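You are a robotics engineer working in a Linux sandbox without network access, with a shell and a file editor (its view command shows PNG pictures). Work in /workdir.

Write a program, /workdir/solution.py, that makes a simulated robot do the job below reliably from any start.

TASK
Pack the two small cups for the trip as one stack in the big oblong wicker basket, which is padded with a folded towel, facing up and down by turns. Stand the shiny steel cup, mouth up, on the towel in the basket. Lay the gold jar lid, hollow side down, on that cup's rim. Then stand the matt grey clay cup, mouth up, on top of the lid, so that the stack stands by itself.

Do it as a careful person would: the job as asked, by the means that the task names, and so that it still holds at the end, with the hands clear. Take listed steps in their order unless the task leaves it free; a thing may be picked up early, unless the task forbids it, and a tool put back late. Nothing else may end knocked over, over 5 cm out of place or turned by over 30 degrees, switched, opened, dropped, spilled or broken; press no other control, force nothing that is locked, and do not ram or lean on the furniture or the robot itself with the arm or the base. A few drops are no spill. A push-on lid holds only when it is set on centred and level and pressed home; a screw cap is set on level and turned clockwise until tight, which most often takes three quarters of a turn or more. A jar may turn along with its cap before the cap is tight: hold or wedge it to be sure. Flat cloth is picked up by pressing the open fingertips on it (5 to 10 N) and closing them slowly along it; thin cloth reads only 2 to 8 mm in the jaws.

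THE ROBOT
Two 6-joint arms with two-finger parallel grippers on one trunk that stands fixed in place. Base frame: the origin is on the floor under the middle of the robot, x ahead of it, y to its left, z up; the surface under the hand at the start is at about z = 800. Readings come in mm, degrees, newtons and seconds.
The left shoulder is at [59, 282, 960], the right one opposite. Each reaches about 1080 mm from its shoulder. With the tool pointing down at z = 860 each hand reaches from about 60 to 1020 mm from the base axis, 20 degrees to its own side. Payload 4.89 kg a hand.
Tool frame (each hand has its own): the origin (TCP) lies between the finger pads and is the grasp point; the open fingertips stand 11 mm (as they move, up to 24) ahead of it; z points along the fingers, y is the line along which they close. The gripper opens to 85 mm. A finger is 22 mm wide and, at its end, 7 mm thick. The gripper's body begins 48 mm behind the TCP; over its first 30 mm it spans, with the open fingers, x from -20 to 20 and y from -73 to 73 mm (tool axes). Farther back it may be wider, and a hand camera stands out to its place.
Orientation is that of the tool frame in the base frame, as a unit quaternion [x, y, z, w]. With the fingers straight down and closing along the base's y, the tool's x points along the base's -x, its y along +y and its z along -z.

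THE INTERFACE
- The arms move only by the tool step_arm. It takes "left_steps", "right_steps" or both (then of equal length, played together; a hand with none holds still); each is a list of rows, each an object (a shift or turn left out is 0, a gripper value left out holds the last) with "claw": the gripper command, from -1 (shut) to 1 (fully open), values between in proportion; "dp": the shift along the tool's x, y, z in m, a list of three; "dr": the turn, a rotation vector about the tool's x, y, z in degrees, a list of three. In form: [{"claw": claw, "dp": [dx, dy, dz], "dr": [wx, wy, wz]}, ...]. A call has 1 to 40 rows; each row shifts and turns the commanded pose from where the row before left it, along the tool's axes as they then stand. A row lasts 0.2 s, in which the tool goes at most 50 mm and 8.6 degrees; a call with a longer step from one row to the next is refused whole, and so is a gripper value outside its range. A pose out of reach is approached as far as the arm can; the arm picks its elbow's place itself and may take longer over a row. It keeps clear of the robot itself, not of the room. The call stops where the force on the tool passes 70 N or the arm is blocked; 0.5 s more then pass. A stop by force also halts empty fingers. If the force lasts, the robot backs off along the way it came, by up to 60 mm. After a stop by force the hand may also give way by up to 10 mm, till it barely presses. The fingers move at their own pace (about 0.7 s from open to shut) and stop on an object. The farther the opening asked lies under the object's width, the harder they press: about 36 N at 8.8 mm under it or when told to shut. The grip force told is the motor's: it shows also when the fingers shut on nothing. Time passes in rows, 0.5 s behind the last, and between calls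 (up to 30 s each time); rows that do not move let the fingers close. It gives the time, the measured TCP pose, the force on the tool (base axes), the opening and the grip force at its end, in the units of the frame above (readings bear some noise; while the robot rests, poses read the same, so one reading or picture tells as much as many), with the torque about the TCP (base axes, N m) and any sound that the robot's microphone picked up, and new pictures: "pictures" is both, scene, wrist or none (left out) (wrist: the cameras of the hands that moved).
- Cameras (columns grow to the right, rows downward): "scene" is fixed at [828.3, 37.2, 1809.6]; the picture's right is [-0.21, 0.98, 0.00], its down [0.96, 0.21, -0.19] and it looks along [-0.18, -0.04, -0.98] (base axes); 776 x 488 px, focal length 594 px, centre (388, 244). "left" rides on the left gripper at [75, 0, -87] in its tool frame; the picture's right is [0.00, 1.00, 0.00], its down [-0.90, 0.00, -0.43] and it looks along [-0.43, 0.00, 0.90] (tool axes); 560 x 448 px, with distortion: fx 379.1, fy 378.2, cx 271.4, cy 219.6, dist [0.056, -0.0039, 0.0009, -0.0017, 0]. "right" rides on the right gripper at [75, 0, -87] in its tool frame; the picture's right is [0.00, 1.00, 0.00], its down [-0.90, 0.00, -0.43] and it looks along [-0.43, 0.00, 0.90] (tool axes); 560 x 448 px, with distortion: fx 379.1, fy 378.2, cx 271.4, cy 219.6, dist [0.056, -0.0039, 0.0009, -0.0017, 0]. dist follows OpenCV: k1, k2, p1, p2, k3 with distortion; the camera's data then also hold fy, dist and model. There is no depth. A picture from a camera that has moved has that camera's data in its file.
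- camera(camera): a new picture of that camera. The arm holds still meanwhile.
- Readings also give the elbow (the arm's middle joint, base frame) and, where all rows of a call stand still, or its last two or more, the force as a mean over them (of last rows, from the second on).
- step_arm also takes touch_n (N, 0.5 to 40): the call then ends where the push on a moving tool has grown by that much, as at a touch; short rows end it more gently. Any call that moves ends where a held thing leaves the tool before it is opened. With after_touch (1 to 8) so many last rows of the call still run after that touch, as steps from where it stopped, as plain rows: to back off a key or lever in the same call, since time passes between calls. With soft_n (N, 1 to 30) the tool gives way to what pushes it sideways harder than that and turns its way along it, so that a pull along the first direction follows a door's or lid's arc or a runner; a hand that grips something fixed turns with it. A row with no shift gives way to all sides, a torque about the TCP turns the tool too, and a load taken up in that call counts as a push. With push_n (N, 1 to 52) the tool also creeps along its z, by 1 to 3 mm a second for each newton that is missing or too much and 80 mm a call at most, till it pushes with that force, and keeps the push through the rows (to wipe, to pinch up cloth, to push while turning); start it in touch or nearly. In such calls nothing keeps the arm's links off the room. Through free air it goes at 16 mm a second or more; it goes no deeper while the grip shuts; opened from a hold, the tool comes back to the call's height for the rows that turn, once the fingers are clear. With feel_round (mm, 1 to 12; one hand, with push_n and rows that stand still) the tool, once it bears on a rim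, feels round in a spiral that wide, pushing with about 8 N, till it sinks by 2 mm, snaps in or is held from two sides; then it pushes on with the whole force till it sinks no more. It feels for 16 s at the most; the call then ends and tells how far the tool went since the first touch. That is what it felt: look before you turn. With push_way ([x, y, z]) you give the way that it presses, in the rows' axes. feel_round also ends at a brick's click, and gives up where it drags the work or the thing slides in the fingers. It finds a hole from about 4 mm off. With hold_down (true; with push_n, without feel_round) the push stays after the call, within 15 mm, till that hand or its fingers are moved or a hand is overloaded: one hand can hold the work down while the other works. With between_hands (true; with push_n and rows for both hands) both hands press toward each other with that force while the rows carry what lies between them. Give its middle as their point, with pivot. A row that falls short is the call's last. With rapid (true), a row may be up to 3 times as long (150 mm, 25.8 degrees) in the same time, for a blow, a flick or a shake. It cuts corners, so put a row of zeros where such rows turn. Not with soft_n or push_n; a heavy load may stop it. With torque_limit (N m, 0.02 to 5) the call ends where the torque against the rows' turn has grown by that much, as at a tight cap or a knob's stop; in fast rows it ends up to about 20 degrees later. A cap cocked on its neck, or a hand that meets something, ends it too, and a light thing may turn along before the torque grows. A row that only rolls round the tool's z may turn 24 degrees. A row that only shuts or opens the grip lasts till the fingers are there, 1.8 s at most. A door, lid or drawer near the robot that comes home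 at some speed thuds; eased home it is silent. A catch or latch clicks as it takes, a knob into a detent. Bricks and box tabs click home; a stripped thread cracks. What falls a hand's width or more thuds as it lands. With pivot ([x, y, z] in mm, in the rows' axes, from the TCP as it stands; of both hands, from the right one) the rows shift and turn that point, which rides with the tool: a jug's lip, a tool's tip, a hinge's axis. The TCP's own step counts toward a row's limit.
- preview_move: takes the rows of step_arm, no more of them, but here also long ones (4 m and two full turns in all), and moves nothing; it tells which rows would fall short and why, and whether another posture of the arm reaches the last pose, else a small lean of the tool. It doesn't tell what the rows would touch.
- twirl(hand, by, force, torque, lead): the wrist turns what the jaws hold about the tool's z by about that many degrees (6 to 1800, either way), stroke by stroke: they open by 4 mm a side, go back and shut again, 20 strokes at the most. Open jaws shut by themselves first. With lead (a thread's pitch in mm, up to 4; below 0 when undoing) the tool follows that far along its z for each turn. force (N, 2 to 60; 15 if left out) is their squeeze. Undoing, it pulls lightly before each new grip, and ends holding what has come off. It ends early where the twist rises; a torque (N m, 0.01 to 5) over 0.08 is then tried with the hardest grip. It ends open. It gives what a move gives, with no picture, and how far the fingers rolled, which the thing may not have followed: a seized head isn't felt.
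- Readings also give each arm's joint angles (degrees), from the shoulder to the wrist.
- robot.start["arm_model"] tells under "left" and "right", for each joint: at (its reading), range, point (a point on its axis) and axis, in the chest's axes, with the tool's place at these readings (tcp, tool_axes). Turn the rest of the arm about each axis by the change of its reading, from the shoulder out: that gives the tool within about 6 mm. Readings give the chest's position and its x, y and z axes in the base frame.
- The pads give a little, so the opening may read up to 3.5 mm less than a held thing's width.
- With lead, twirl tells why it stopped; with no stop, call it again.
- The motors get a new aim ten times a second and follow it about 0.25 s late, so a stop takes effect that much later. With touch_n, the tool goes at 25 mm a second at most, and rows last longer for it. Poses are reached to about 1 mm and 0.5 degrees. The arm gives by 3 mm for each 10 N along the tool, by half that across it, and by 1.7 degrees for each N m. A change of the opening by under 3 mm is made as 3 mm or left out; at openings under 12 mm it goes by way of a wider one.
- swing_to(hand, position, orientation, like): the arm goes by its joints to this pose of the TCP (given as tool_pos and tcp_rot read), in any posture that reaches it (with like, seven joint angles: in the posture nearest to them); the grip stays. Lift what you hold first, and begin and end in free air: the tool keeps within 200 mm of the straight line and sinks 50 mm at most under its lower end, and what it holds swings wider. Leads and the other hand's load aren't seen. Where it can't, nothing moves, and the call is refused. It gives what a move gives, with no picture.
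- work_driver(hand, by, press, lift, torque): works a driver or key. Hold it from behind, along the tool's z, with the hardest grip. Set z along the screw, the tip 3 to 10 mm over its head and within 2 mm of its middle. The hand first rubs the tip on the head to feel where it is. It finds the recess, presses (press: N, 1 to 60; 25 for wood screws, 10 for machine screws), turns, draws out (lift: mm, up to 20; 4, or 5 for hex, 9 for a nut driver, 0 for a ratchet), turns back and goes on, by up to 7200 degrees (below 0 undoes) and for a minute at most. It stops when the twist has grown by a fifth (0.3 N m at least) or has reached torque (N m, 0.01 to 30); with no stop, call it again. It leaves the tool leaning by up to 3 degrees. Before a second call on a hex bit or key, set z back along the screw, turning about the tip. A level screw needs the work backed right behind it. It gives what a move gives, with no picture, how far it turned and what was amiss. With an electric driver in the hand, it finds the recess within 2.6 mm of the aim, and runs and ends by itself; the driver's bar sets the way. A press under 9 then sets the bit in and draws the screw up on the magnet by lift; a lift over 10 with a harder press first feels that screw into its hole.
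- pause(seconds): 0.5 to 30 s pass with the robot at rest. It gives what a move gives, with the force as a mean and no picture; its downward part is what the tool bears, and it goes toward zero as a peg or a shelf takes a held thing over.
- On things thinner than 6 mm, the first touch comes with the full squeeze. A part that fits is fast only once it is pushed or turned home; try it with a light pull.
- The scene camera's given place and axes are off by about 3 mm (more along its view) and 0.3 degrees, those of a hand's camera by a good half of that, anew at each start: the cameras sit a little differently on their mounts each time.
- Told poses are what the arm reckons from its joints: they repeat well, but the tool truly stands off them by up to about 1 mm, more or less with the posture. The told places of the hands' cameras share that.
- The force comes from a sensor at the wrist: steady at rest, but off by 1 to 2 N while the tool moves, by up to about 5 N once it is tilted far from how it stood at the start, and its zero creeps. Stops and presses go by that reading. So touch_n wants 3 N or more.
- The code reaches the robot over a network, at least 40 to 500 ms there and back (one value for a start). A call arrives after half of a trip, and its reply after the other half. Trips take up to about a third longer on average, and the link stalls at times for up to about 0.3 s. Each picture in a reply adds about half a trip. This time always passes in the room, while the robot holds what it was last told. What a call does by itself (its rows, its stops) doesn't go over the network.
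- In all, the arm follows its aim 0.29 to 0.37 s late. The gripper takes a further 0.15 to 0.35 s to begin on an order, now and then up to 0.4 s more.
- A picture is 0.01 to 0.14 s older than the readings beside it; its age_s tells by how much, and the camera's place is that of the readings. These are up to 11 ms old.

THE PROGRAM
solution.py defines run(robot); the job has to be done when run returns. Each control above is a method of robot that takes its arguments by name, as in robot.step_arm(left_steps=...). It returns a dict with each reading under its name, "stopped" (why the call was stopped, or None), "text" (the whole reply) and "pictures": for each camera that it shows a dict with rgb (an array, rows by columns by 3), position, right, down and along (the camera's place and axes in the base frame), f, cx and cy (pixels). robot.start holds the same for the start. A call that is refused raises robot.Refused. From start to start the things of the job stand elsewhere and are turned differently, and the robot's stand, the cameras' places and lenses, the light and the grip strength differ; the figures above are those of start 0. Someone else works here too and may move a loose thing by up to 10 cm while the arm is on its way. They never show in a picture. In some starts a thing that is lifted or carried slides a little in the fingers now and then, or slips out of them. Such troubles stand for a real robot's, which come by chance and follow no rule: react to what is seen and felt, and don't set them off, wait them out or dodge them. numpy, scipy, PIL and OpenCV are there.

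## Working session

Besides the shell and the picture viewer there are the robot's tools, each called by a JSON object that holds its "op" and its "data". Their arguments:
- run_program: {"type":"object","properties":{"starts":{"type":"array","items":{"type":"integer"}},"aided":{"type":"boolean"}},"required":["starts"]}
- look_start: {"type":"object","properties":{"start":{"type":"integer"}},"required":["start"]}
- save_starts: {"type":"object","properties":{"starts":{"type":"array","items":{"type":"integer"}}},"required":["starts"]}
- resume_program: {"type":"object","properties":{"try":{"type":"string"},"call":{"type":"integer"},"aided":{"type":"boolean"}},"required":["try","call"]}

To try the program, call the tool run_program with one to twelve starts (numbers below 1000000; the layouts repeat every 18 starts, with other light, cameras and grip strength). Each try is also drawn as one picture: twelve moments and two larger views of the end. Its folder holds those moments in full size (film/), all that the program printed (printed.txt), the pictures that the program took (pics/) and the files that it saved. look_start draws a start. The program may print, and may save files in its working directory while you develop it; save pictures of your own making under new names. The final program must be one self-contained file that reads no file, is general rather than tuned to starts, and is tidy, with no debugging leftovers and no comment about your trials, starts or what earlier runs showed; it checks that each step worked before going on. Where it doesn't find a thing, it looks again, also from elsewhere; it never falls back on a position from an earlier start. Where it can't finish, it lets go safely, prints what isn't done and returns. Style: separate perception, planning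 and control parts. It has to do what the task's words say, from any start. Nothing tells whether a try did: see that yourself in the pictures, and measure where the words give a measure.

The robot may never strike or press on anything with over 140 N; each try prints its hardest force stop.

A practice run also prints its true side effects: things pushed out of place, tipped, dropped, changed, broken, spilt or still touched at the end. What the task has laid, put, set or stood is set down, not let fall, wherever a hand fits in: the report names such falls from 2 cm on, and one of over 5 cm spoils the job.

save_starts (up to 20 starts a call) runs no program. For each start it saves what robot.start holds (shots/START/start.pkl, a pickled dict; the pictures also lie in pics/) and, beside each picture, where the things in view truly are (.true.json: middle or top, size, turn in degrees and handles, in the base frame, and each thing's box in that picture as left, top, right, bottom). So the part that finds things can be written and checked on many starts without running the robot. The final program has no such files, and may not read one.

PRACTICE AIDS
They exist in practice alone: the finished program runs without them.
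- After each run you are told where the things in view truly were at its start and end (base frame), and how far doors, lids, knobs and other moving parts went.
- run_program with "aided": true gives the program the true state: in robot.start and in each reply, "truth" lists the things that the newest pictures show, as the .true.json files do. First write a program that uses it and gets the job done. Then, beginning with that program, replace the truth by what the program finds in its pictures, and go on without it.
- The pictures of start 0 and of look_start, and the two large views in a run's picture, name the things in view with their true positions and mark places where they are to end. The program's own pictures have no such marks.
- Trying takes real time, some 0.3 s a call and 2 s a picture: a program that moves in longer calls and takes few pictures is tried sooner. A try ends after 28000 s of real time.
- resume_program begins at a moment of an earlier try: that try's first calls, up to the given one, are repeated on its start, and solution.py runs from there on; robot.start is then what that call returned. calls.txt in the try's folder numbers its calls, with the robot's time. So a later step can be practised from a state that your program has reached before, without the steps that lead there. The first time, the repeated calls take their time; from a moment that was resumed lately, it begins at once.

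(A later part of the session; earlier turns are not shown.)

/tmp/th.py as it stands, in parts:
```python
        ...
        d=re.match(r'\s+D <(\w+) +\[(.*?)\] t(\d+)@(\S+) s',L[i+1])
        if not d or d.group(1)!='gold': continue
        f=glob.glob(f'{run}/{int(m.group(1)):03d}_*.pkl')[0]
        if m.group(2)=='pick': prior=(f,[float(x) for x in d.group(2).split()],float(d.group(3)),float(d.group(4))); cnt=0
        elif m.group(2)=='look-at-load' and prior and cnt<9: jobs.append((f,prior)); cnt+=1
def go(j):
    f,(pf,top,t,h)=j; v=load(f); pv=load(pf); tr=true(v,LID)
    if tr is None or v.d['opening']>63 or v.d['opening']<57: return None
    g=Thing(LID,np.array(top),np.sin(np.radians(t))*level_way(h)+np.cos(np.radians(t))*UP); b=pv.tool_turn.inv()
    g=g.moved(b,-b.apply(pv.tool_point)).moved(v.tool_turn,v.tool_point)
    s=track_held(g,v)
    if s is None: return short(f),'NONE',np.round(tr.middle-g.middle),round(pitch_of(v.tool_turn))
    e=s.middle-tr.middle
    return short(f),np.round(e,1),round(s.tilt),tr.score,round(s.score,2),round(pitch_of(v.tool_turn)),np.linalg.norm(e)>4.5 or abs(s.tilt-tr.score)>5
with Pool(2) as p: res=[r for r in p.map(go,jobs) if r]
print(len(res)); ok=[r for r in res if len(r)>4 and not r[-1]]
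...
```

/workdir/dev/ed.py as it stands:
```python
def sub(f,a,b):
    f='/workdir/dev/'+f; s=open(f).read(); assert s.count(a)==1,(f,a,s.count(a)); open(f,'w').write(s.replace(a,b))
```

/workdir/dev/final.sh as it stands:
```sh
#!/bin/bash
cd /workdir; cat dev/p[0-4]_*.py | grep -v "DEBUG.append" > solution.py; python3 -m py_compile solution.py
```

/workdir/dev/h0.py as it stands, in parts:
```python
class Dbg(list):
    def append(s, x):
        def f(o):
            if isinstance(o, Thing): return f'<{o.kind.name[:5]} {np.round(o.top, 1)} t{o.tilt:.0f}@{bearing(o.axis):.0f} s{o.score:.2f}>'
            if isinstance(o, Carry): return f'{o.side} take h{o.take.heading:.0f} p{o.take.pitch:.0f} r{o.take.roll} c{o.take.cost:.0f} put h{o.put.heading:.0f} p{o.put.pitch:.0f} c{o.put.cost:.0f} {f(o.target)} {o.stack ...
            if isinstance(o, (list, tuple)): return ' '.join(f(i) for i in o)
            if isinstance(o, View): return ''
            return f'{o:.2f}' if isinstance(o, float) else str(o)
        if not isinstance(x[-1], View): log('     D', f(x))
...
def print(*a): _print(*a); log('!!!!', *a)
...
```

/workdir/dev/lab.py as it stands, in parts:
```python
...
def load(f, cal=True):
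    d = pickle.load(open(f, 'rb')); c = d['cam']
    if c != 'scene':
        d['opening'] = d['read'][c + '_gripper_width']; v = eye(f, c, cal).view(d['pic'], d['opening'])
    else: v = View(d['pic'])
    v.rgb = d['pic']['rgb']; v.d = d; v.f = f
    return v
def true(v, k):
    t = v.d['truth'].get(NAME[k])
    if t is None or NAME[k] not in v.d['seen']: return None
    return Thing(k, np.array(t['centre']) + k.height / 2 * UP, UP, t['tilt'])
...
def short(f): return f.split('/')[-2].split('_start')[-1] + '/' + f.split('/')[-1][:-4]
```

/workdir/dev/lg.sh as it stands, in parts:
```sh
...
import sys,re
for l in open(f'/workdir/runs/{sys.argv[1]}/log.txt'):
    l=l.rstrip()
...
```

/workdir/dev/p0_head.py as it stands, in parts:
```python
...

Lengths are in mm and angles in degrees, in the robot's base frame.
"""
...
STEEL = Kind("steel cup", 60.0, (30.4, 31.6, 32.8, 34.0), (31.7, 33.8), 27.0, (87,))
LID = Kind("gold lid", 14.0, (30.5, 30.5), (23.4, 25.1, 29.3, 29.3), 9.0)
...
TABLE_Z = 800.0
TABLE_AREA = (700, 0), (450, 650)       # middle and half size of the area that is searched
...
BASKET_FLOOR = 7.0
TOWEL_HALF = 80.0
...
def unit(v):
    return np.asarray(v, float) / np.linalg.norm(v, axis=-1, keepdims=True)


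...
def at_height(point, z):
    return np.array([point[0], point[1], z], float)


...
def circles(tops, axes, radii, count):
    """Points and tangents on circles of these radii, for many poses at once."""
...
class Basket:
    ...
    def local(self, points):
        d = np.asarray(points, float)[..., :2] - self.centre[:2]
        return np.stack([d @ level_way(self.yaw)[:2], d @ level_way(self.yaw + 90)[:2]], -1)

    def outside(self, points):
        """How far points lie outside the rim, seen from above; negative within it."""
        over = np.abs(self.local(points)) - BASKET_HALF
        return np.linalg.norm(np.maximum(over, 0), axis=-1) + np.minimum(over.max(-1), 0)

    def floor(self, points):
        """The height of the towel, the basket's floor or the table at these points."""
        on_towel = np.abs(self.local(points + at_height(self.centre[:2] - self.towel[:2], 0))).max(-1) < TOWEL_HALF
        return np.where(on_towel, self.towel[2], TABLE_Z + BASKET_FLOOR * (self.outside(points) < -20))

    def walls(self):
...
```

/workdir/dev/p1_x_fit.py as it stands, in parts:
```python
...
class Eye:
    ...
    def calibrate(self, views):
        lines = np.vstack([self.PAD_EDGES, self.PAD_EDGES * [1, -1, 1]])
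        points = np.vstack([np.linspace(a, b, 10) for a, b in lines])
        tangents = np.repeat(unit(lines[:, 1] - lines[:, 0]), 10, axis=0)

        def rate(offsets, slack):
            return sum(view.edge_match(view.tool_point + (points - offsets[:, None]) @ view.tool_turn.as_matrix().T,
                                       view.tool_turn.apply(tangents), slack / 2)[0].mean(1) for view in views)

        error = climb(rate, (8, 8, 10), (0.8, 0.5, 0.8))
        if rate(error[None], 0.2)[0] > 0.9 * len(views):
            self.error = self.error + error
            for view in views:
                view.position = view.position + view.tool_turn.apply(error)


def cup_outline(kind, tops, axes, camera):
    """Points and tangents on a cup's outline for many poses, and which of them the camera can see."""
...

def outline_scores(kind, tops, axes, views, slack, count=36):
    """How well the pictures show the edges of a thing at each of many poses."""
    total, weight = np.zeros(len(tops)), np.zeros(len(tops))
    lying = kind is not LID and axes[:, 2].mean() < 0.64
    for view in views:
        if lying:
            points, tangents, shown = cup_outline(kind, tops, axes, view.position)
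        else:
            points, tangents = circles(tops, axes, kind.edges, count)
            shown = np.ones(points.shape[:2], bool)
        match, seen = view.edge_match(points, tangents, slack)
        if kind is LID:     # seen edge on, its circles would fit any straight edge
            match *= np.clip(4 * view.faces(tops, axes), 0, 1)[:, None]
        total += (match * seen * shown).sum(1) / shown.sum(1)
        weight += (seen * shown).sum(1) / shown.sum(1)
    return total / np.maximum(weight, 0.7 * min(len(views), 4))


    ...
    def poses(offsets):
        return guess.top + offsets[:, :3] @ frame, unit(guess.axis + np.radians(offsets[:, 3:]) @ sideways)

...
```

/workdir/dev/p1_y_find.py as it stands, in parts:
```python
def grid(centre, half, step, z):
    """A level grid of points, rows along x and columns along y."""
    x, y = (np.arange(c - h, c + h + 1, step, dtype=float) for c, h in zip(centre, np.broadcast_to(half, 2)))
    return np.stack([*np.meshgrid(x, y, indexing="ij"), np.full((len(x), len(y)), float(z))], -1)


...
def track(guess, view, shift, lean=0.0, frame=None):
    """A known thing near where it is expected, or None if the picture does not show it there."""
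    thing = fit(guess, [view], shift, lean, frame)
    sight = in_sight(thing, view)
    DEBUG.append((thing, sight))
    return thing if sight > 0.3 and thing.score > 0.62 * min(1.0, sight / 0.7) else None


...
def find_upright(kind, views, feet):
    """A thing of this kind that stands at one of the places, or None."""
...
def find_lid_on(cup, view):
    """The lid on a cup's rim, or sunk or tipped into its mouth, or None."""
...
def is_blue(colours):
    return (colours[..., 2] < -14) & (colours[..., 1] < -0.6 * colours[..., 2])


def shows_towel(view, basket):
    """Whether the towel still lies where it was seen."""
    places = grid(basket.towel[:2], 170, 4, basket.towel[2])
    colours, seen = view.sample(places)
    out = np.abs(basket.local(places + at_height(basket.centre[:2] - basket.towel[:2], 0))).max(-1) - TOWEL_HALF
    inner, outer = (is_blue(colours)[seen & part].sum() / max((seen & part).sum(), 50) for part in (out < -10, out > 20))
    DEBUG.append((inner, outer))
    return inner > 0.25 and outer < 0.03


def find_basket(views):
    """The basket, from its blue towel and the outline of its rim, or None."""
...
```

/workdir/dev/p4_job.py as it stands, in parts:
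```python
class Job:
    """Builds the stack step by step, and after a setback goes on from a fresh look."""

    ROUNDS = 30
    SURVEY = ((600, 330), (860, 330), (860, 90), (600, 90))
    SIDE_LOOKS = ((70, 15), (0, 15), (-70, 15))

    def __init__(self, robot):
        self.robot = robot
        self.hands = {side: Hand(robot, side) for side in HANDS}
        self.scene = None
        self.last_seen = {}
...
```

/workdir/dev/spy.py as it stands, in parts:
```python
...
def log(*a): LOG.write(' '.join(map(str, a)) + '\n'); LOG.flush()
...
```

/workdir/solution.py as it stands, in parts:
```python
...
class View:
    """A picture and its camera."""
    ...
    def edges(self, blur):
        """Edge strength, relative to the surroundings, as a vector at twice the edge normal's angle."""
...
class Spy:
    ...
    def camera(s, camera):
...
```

```bash
cd /workdir; cat > /tmp/lid_eval.py <<'E'
exec(open('/workdir/dev/lab.py').read())
import re
rng=np.random.default_rng(1)
res={}
for run in sorted(glob.glob('/workdir/runs/01[23]_start*')+glob.glob('/workdir/runs/02[0-5]_start*')):
    L=open(run+'/log.txt').read().split('\n'); n=0
    sv=[load(f) for f in sorted(glob.glob(run+'/00[1-8]*.pkl'))]
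    t=[true(v,LID) for v in sv if true(v,LID)][0]
    s=find_upright(LID,sv,grid(*TABLE_AREA,3,800))
    res.setdefault('survey',[]).append((run[-10:],np.r_[s.middle-t.middle,0] if s else np.full(4,99.),s.score if s else 0))
    for i,l in enumerate(L):
        m=re.search(r'LOOK (\d+) (\S+)',l)
        if not m or m.group(2) not in('pick','stack-up') or not re.match(r'\s+D (PUT )?<gold',L[i+1]): continue
        v=load(glob.glob(f'{run}/{int(m.group(1)):03d}_*.pkl')[0]); t=true(v,LID)
        if t is None: continue
        if m.group(2)=='pick':
            if t.score>3: continue
            s=track(replace(t,top=t.top+rng.normal(size=3)*[2,2,1]),v,(5,5,3))
        else: s=find_lid_on(true(v,STEEL),v)
        res.setdefault(m.group(2),[]).append((short(v.f),np.r_[s.middle-t.middle,s.tilt-t.score] if s else np.full(4,99.),s.score if s else 0))
for k,r in res.items():
    E=np.array([x[1] for x in r]); print(k,len(r),np.round(E.mean(0),2),np.round(E.std(0),2),np.round(np.abs(E).max(0),1),'score',np.round(np.percentile([x[2] for x in r],[0,10,50]),2),flush=True)
E
time timeout 280 python3 /tmp/lid_eval.py
python3 - <<'E'
exec(open('/workdir/dev/ed.py').read())
sub('p1_x_fit.py','''def outline_scores(''','''def lid_outline(tops, axes, camera, count):
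    """Points and tangents on the lid's circles and lower edge, and which of them the camera can see."""
    points, tangents = circles(tops, axes, LID.edges, count)
    low, along = circles(tops - (LID.height - 1) * axes, axes, [LID.radius], 2 * count)
    near = (np.cross(along, axes[:, None]) * unit(camera - tops)[:, None]).sum(-1) > 0.15
    return np.hstack([points, low]), np.hstack([tangents, along]), np.hstack([np.ones(points.shape[:2], bool), near])


def outline_scores(''')
sub('p1_x_fit.py','''    lying = kind is not LID and axes[:, 2].mean() < 0.64
    for view in views:
        if lying:
''','''    for view in views:
        if kind is LID:
            points, tangents, shown = lid_outline(tops, axes, view.position, count)
        elif axes[:, 2].mean() < 0.64:
''')
E
time timeout 280 python3 /tmp/lid_eval.py
```

```text
survey 15 [-0.11 -0.57 -0.35  0.  ] [0.95 0.74 0.85 0.  ] [2.3 2.5 1.8 0. ] score [1.11 1.2  1.25]
pick 69 [ 0.42 -0.48 -0.92  0.  ] [0.7  0.82 0.57 0.  ] [3.7 2.  2.1 0. ] score [0.93 1.11 1.27]
stack-up 14 [-0.09 -0.24 -0.87  0.47] [0.45 0.86 0.32 0.53] [1.1 2.  1.4 1.2] score [1.08 1.1  1.15]
survey 15 [-0.23 -0.59 -0.59  0.  ] [0.95 0.87 0.65 0.  ] [2.2 2.6 1.6 0. ] score [1.06 1.13 1.19]
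pick 69 [ 0.42 -0.44 -0.93  0.  ] [0.6  0.81 0.51 0.  ] [2.1 2.  1.9 0. ] score [0.85 1.09 1.2 ]
stack-up 14 [ 0.11 -0.25 -1.11  0.71] [0.46 0.85 0.52 0.68] [1.  1.9 2.  1.5] score [1.05 1.08 1.14]
real	1m13.900s
user	1m10.708s
sys	0m2.725s

real	1m49.161s
user	1m42.864s
sys	0m3.308s
```

```bash
cd /workdir; sed -i 's/^with Pool(2) as p: res=\[r for r in p.map(go,jobs) if r\]/res=[r for r in map(go,jobs) if r]/' /tmp/th.py; timeout 250 python3 /tmp/th.py; sed -e "s/d.group(1)!='gold'/d.group(1)=='gold'/; s/float(d.group(4))); cnt=0/float(d.group(4)),d.group(1)); cnt=0/; s/f,(pf,top,t,h)=j; v=load(f); pv=load(pf); tr=true(v,LID)/f,(pf,top,t,h,k)=j; K=STEEL if k=='steel' else CLAY; v=load(f); pv=load(pf); tr=true(v,K)/; s/v.d\['opening'\]>63 or v.d\['opening'\]<57/v.d['opening']>70 or v.d['opening']<62/; s/Thing(LID,/Thing(K,/" /tmp/th.py > /tmp/thc.py; sed -i "s/if not d or d.group(1)=='gold': continue/if d and d.group(1)=='gold' and m.group(2)=='pick': prior=None\n        if not d or d.group(1)=='gold': continue/" /tmp/thc.py; timeout 300 python3 /tmp/thc.py
```

```text
105
[ 0.71372549 -0.40882353 -1.08333333] [0.60310296 0.87560656 0.67867855]
('4/038_left_look-at-load', array([ 5.1, -0.1, -9.2]), 4, 8, 0.73, 0, np.True_)
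('4/039_left_look-at-load', array([  5.5,  -2.6, -10.5]), 4, 8, 0.67, 0, np.True_)
('6/039_left_look-at-load', array([ 1. , -4.1, -4.7]), 6, 0, 0.69, 0, np.True_)
175
[ 0.25028902  0.15202312 -0.18843931] [0.74186332 0.77687603 0.59873121]
('3/033_right_look-at-load', array([5.1, 2. , 2. ]), 7, 6, 1.06, -29, np.True_)
('3/035_right_look-at-load', array([5.1, 1.8, 2.2]), 10, 5, 1.07, -27, np.True_)
```

```bash
cd /workdir; python3 - <<'E'
exec(open('/workdir/dev/ed.py').read())
sub('p4_job.py','ROUNDS = 30','ROUNDS = 40')
E
dev/final.sh; awk 'length>120{print FILENAME": "FNR": "$0}' dev/p[0-4]_*.py; python3 -m pyflakes solution.py 2>&1 | head; wc -l solution.py; python3 - <<'E'
import ast,re
s=open('/workdir/solution.py').read(); t=ast.parse(s)
names=set()
for n in ast.walk(t):
    if isinstance(n,(ast.FunctionDef,ast.ClassDef)): names.add(n.name)
    if isinstance(n,ast.Name) and isinstance(n.ctx,ast.Store): names.add(n.id)
    if isinstance(n,ast.alias): names.add(n.asname or n.name)
print([n for n in names if len(re.findall(r'\b'+re.escape(n)+r'\b',s))<2])
E
grep -n -B3 "^def climb\|^class Ground\|^class Job\|^# =====" solution.py | head -50
```

```text
dev/p1_x_fit.py: 60:     for depth, radius, slope in ((0, kind.edges[1], 0), (0, kind.edges[0], None), (kind.height, kind.wall[0], slopes[0])):
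dev/p1_y_find.py: 30:     return step, float(np.median(np.hypot(rim[:, 1], rim[:, 2]))), float(np.median(between[:, 0] - inside[:, 0]) / max(step, 1))
dev/p1_y_find.py: 155:     inner, outer = (is_blue(colours)[seen & part].sum() / max((seen & part).sum(), 50) for part in (out < -10, out > 20))
dev/p1_z_ground.py: 18:             mismatch[both] = np.minimum(mismatch, differ / cv2.GaussianBlur(both * np.float32(1), (0, 0), 3).clip(0.1))[both]
dev/p3_ctrl.py: 92:         between = [(self.point, self.turn * lean)] if change > 30 else [(goal, turn * lean.inv())] if change < -30 else []
dev/p4_job.py: 89:         basket = find_basket(views) or find_basket(views + [View(self.robot.camera(camera="scene")["pictures"]["scene"])])
python3.13: No module named pyflakes
1292 solution.py
[]
182-                          for z, inset in rings])
183-
184-
185:# ====================================================================== perception
--
254-    return [np.array(part) * [1, side, 1] for part in (pad, link) for side in (-1, 1)]
255-
256-
257:def climb(rate, limit, stride):
--
568-    return (matches * seen).sum((0, 2)) / np.maximum(seen.sum((0, 2)), len(outline) / 2)
569-
570-
571:class Ground:
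--
593-        return self.room[tuple(np.moveaxis(np.clip(cells, 0, np.array(self.room.shape) - 1), -1, 0))]
594-
595-
596:# ======================================================================== planning
--
886-    return Rotation.from_rotvec(held.tilt * unit(np.cross(held.axis, UP)), degrees=True)
887-
888-
889:# ======================================================================== control
--
1024-        return view
1025-
1026-
1027:class Job:
```

```bash
cd /workdir; python3 - <<'E'
exec(open('/workdir/dev/ed.py').read())
sub('p1_x_fit.py','''    for depth, radius, slope in ((0, kind.edges[1], 0), (0, kind.edges[0], None), (kind.height, kind.wall[0], slopes[0])):
''','''    outer_rim, inner_rim, foot = (0, kind.edges[1], 0), (0, kind.edges[0], None), (kind.height, kind.wall[0], slopes[0])
    for depth, radius, slope in (outer_rim, inner_rim, foot):
''')
sub('p1_y_find.py','''    return step, float(np.median(np.hypot(rim[:, 1], rim[:, 2]))), float(np.median(between[:, 0] - inside[:, 0]) / max(step, 1))
''','''    thick = float(np.median(between[:, 0] - inside[:, 0])) / max(step, 1)
    return step, float(np.median(np.hypot(rim[:, 1], rim[:, 2]))), thick
''')
sub('p1_y_find.py','''    out = np.abs(basket.local(places + at_height(basket.centre[:2] - basket.towel[:2], 0))).max(-1) - TOWEL_HALF
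    inner, outer = (is_blue(colours)[seen & part].sum() / max((seen & part).sum(), 50) for part in (out < -10, out > 20))
''','''    off = basket.off_towel(places)
    inner, outer = (is_blue(colours)[part].sum() / max(part.sum(), 50)
                    for part in (seen & (off < -10), seen & (off > 20)))
''')
sub('p0_head.py','''    def floor(self, points):
        """The height of the towel, the basket's floor or the table at these points."""
        on_towel = np.abs(self.local(points + at_height(self.centre[:2] - self.towel[:2], 0))).max(-1) < TOWEL_HALF
        return np.where(on_towel, self.towel[2], TABLE_Z + BASKET_FLOOR * (self.outside(points) < -20))
''','''    def off_towel(self, points):
        """How far points lie outside the towel's edge; negative on it."""
        return np.abs(self.local(points) - self.local(self.towel)).max(-1) - TOWEL_HALF

    def floor(self, points):
        """The height of the towel, the basket's floor or the table at these points."""
        bare = TABLE_Z + BASKET_FLOOR * (self.outside(points) < -20)
        return np.where(self.off_towel(points) < 0, self.towel[2], bare)
''')
sub('p1_z_ground.py','''            mismatch[both] = np.minimum(mismatch, differ / cv2.GaussianBlur(both * np.float32(1), (0, 0), 3).clip(0.1))[both]
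''','''            cover = cv2.GaussianBlur(both.astype(np.float32), (0, 0), 3).clip(0.1)
            mismatch[both] = np.minimum(mismatch, differ / cover)[both]
''')
sub('p3_ctrl.py','''        between = [(self.point, self.turn * lean)] if change > 30 else [(goal, turn * lean.inv())] if change < -30 else []
        for place, way_round in between + [(goal, turn)]:
''','''        poses = [(goal, turn)]
        if abs(change) > 30:
            poses.insert(0, (self.point, self.turn * lean) if change > 0 else (goal, turn * lean.inv()))
        for place, way_round in poses:
''')
sub('p4_job.py','''        basket = find_basket(views) or find_basket(views + [View(self.robot.camera(camera="scene")["pictures"]["scene"])])
        if basket is None:
''','''        basket = find_basket(views)
        if basket is None:
            basket = find_basket(views + [View(self.robot.camera(camera="scene")["pictures"]["scene"])])
        if basket is None:
''')
sub('p4_job.py','class Job:','''# ========================================================================= the job

class Job:''')
sub('p0_head.py','''Lengths are in mm and angles''','''Perception fits the outlines of the things to the hand cameras' pictures. Planning picks a hand and its
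stances, with a stop on a free spot of the table where one hand cannot do the whole way. Control moves the
hands, and the job checks each step and takes it up again after a setback.

Lengths are in mm and angles''')
E
dev/final.sh; awk 'length>120{print FILENAME": "FNR": "$0}' solution.py; grep -n "DEBUG\|open(\|pickle" solution.py; cp solution.py dev/final_v1.py.txt
```

```text
(no output)
```

{"op": "run_program", "data": {"starts": [28,29]}}

```text
start 28: the program ran to its end; ended at 206 s after 122 calls; force stops 0; side effects: none; picture: runs/026_start28/film.png
truly, at the start (base frame, mm): dosing cup middle [900.0, -150.0, 830.0], turned 0.0 degrees; folded tea towel middle [850.0, 130.0, 816.0], turned 0.0 degrees; lid middle [800.0, -130.0, 807.0], turned 0.0 degrees; unfired clay cup middle [900.0, -250.0, 828.0], turned 0.0 degrees; card reader middle [670.0, -283.0, 827.0], turned 90.0 degrees; card reader five key middle [711.0, -283.0, 831.0], slid to -0.0 (shut 0.0, open 2.0); tape dispenser middle [620.0, -420.0, 836.0], turned 95.0 degrees; stapler arm middle [520.0, -419.0, 841.0], turned to -0.0 degrees (shut 0.0, open 9.0); card reader cancel key middle [743.0, -299.0, 825.0], slid to -0.0 (shut 0.0, open 2.0); card reader enter key middle [743.0, -266.0, 825.0], slid to -0.0 (shut 0.0, open 2.0); banding wheel head middle [607.0, 170.0, 885.0], turned to -0.0 degrees (shut 0.0, open 360.0); stapler middle [520.0, -420.0, 816.0], turned 90.0 degrees; calculator clear key middle [830.0, -323.0, 824.0], slid to -0.0 (shut 0.0, open 3.0); calculator 9 key middle [830.0, -354.0, 824.0], slid to -0.0 (shut 0.0, open 3.0); sheet of wrapping paper middle [590.0, -150.0, 800.0], its own corners [[713.0, -246.0, 800.0], [706.0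, -46.0, 800.0], [467.0, -54.0, 801.0], [474.0, -254.0, 800.0]], 100% lying open; calculator 8 key middle [830.0, -385.0, 824.0], slid to -0.0 (shut 0.0, open 3.0)
truly, at the end (base frame, mm): dosing cup middle [849.0, 136.0, 855.0], turned -4.0 degrees; folded tea towel middle [850.0, 130.0, 816.0], turned 0.0 degrees; lid middle [849.0, 146.0, 892.0], turned -36.0 degrees; unfired clay cup middle [851.0, 148.0, 926.0], turned 26.0 degrees; stapler arm middle [520.0, -419.0, 841.0], turned to -0.0 degrees (shut 0.0, open 9.0); plain terracotta pot middle [550.0, 330.0, 846.0], turned 0.0 degrees; spare jar middle [520.0, 470.0, 837.0], turned -90.0 degrees; stapler middle [520.0, -420.0, 816.0], turned 90.0 degrees; tape dispenser middle [620.0, -420.0, 836.0], turned 95.0 degrees; banding wheel head middle [607.0, 170.0, 885.0], turned to -0.0 degrees (shut 0.0, open 360.0); card reader middle [670.0, -283.0, 827.0], turned 90.0 degrees; cone of red wool middle [740.0, 370.0, 865.0], turned 0.0 degrees; yarn core middle [720.0, 490.0, 842.0], turned 0.0 degrees; card reader five key middle [711.0, -283.0, 831.0], slid to -0.0 (shut 0.0, open 2.0); yarn core middle [720.0, 550.0, 842.0], turned 0.0 degrees; banding wheel middle [600.0, 170.0, 830.0], turned 90.0 degrees
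truly, parts that move: card reader five key slides from 0 (shut) to 2 (open) mm: -0 at the start, -0 to -0 on the way, -0 at the end; stapler arm turns from 0 (shut) to 9 (open) degrees: -0 at the start, -0 to -0 on the way, -0 at the end; card reader cancel key slides from 0 (shut) to 2 (open) mm: -0 at the start, -0 to -0 on the way, -0 at the end; card reader enter key slides from 0 (shut) to 2 (open) mm: -0 at the start, -0 to -0 on the way, -0 at the end; banding wheel head turns from 0 (shut) to 360 (open) degrees: -0 at the start, -0 to -0 on the way, -0 at the end; calculator clear key slides from 0 (shut) to 3 (open) mm: -0 at the start, -0 to -0 on the way, -0 at the end; calculator 9 key slides from 0 (shut) to 3 (open) mm: -0 at the start, -0 to -0 on the way, -0 at the end; calculator 8 key slides from 0 (shut) to 3 (open) mm: -0 at the start, -0 to -0 on the way, -0 at the end
Setback: the steel cup is no longer where it was seen
The stack stands in the basket.

start 29: the program ran to its end; ended at 148 s after 89 calls; force stops 0; side effects: none; picture: runs/026_start29/film.png
truly, at the start (base frame, mm): dosing cup middle [850.0, -100.0, 830.0], turned 0.0 degrees; folded tea towel middle [800.0, 180.0, 816.0], turned 0.0 degrees; lid middle [750.0, -80.0, 807.0], turned 0.0 degrees; unfired clay cup middle [850.0, -200.0, 828.0], turned 0.0 degrees; banding wheel head middle [557.0, 220.0, 885.0], turned to -0.0 degrees (shut 0.0, open 360.0); card reader middle [620.0, -233.0, 827.0], turned 90.0 degrees; stapler arm middle [470.0, -369.0, 841.0], turned to -0.0 degrees (shut 0.0, open 9.0); banding wheel middle [550.0, 220.0, 830.0], turned 90.0 degrees; card reader five key middle [661.0, -233.0, 831.0], slid to -0.0 (shut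 0.0, open 2.0); stapler middle [470.0, -370.0, 816.0], turned 90.0 degrees; tape dispenser middle [570.0, -370.0, 836.0], turned 95.0 degrees; sheet of wrapping paper middle [540.0, -100.0, 800.0], its own corners [[663.0, -196.0, 800.0], [656.0, 4.0, 800.0], [417.0, -4.0, 801.0], [424.0, -204.0, 800.0]], 100% lying open; slip brush middle [453.0, 80.0, 804.0], turned 0.0 degrees; card reader enter key middle [693.0, -216.0, 825.0], slid to -0.0 (shut 0.0, open 2.0); card reader cancel key middle [693.0, -249.0, 825.0], slid to -0.0 (shut 0.0, open 2.0); plain terracotta pot middle [500.0, 380.0, 846.0], turned 0.0 degrees
truly, at the end (base frame, mm): dosing cup middle [799.0, 188.0, 855.0], turned -12.0 degrees; folded tea towel middle [800.0, 180.0, 816.0], turned 0.0 degrees; lid middle [798.0, 198.0, 892.0], turned -50.0 degrees; unfired clay cup middle [799.0, 199.0, 926.0], turned 26.0 degrees; spare jar lid middle [470.0, 520.0, 872.0], turned -90.0 degrees; plain terracotta pot middle [500.0, 380.0, 846.0], turned 0.0 degrees; stapler arm middle [470.0, -369.0, 841.0], turned to -0.0 degrees (shut 0.0, open 9.0); banding wheel head middle [557.0, 220.0, 885.0], turned to -0.0 degrees (shut 0.0, open 360.0); spare jar middle [470.0, 520.0, 837.0], turned -90.0 degrees; stapler middle [470.0, -370.0, 816.0], turned 90.0 degrees; tape dispenser middle [570.0, -370.0, 836.0], turned 95.0 degrees; seed bead jar lid middle [490.0, 620.0, 872.0], turned -90.0 degrees; cone of red wool middle [690.0, 420.0, 865.0], turned 0.0 degrees; banding wheel middle [550.0, 220.0, 830.0], turned 90.0 degrees; seed bead jar middle [490.0, 620.0, 837.0], turned -90.0 degrees; yarn core middle [670.0, 540.0, 842.0], turned 0.0 degrees
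truly, parts that move: banding wheel head turns from 0 (shut) to 360 (open) degrees: -0 at the start, -0 to -0 on the way, -0 at the end; stapler arm turns from 0 (shut) to 9 (open) degrees: -0 at the start, -0 to -0 on the way, -0 at the end; card reader five key slides from 0 (shut) to 2 (open) mm: -0 at the start, -0 to -0 on the way, -0 at the end; card reader enter key slides from 0 (shut) to 2 (open) mm: -0 at the start, -0 to -0 on the way, -0 at the end; card reader cancel key slides from 0 (shut) to 2 (open) mm: -0 at the start, -0 to -0 on the way, -0 at the end; calculator 5 key slides from 0 (shut) to 3 (open) mm: -0 at the start, -0 to -0 on the way, -0 at the end; calculator 8 key slides from 0 (shut) to 3 (open) mm: -0 at the start, -0 to -0 on the way, -0 at the end; calculator 6 key slides from 0 (shut) to 3 (open) mm: -0 at the start, -0 to -0 on the way, -0 at the end
The stack stands in the basket.
```

```bash
cd /workdir; ls runs/026_start28/pics | tail -12; f=$(ls runs/026_start28/pics/*.png | tail -1); g=$(ls runs/026_start29/pics/*.png | tail -1); h=$(ls runs/026_start29/pics/*.png | tail -2 | head -1); cat dev/sheet.py; python3 dev/sheet.py tmp/v.png 3 0.9 $f $h $g
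```

```text
127_left.json
127_left.png
134_left.json
134_left.png
137_left.json
137_left.png
140_left.json
140_left.png
145_left.json
145_left.png
147_left.json
147_left.png
import sys, numpy as np, pickle
from PIL import Image, ImageDraw
def sheet(files, out, cols=3, scale=1.0):
    ims=[]
    for f in files:
        im = Image.fromarray(pickle.load(open(f,'rb'))['pic']['rgb']) if f.endswith('pkl') else Image.open(f).convert('RGB')
        if scale!=1: im=im.resize((int(im.width*scale),int(im.height*scale)),Image.LANCZOS)
        ImageDraw.Draw(im).text((4,4),'/'.join(f.split('/')[-3:]),fill=(255,255,0)); ims.append(im)
    W=max(i.width for i in ims);H=max(i.height for i in ims)
    o=Image.new('RGB',(W*min(cols,len(ims)),H*((len(ims)+cols-1)//cols)))
    for k,i in enumerate(ims): o.paste(i,((k%cols)*W,(k//cols)*H))
    o.save(out)
if __name__=='__main__':
    sheet(sys.argv[4:],sys.argv[1],int(sys.argv[2]),float(sys.argv[3]))
```

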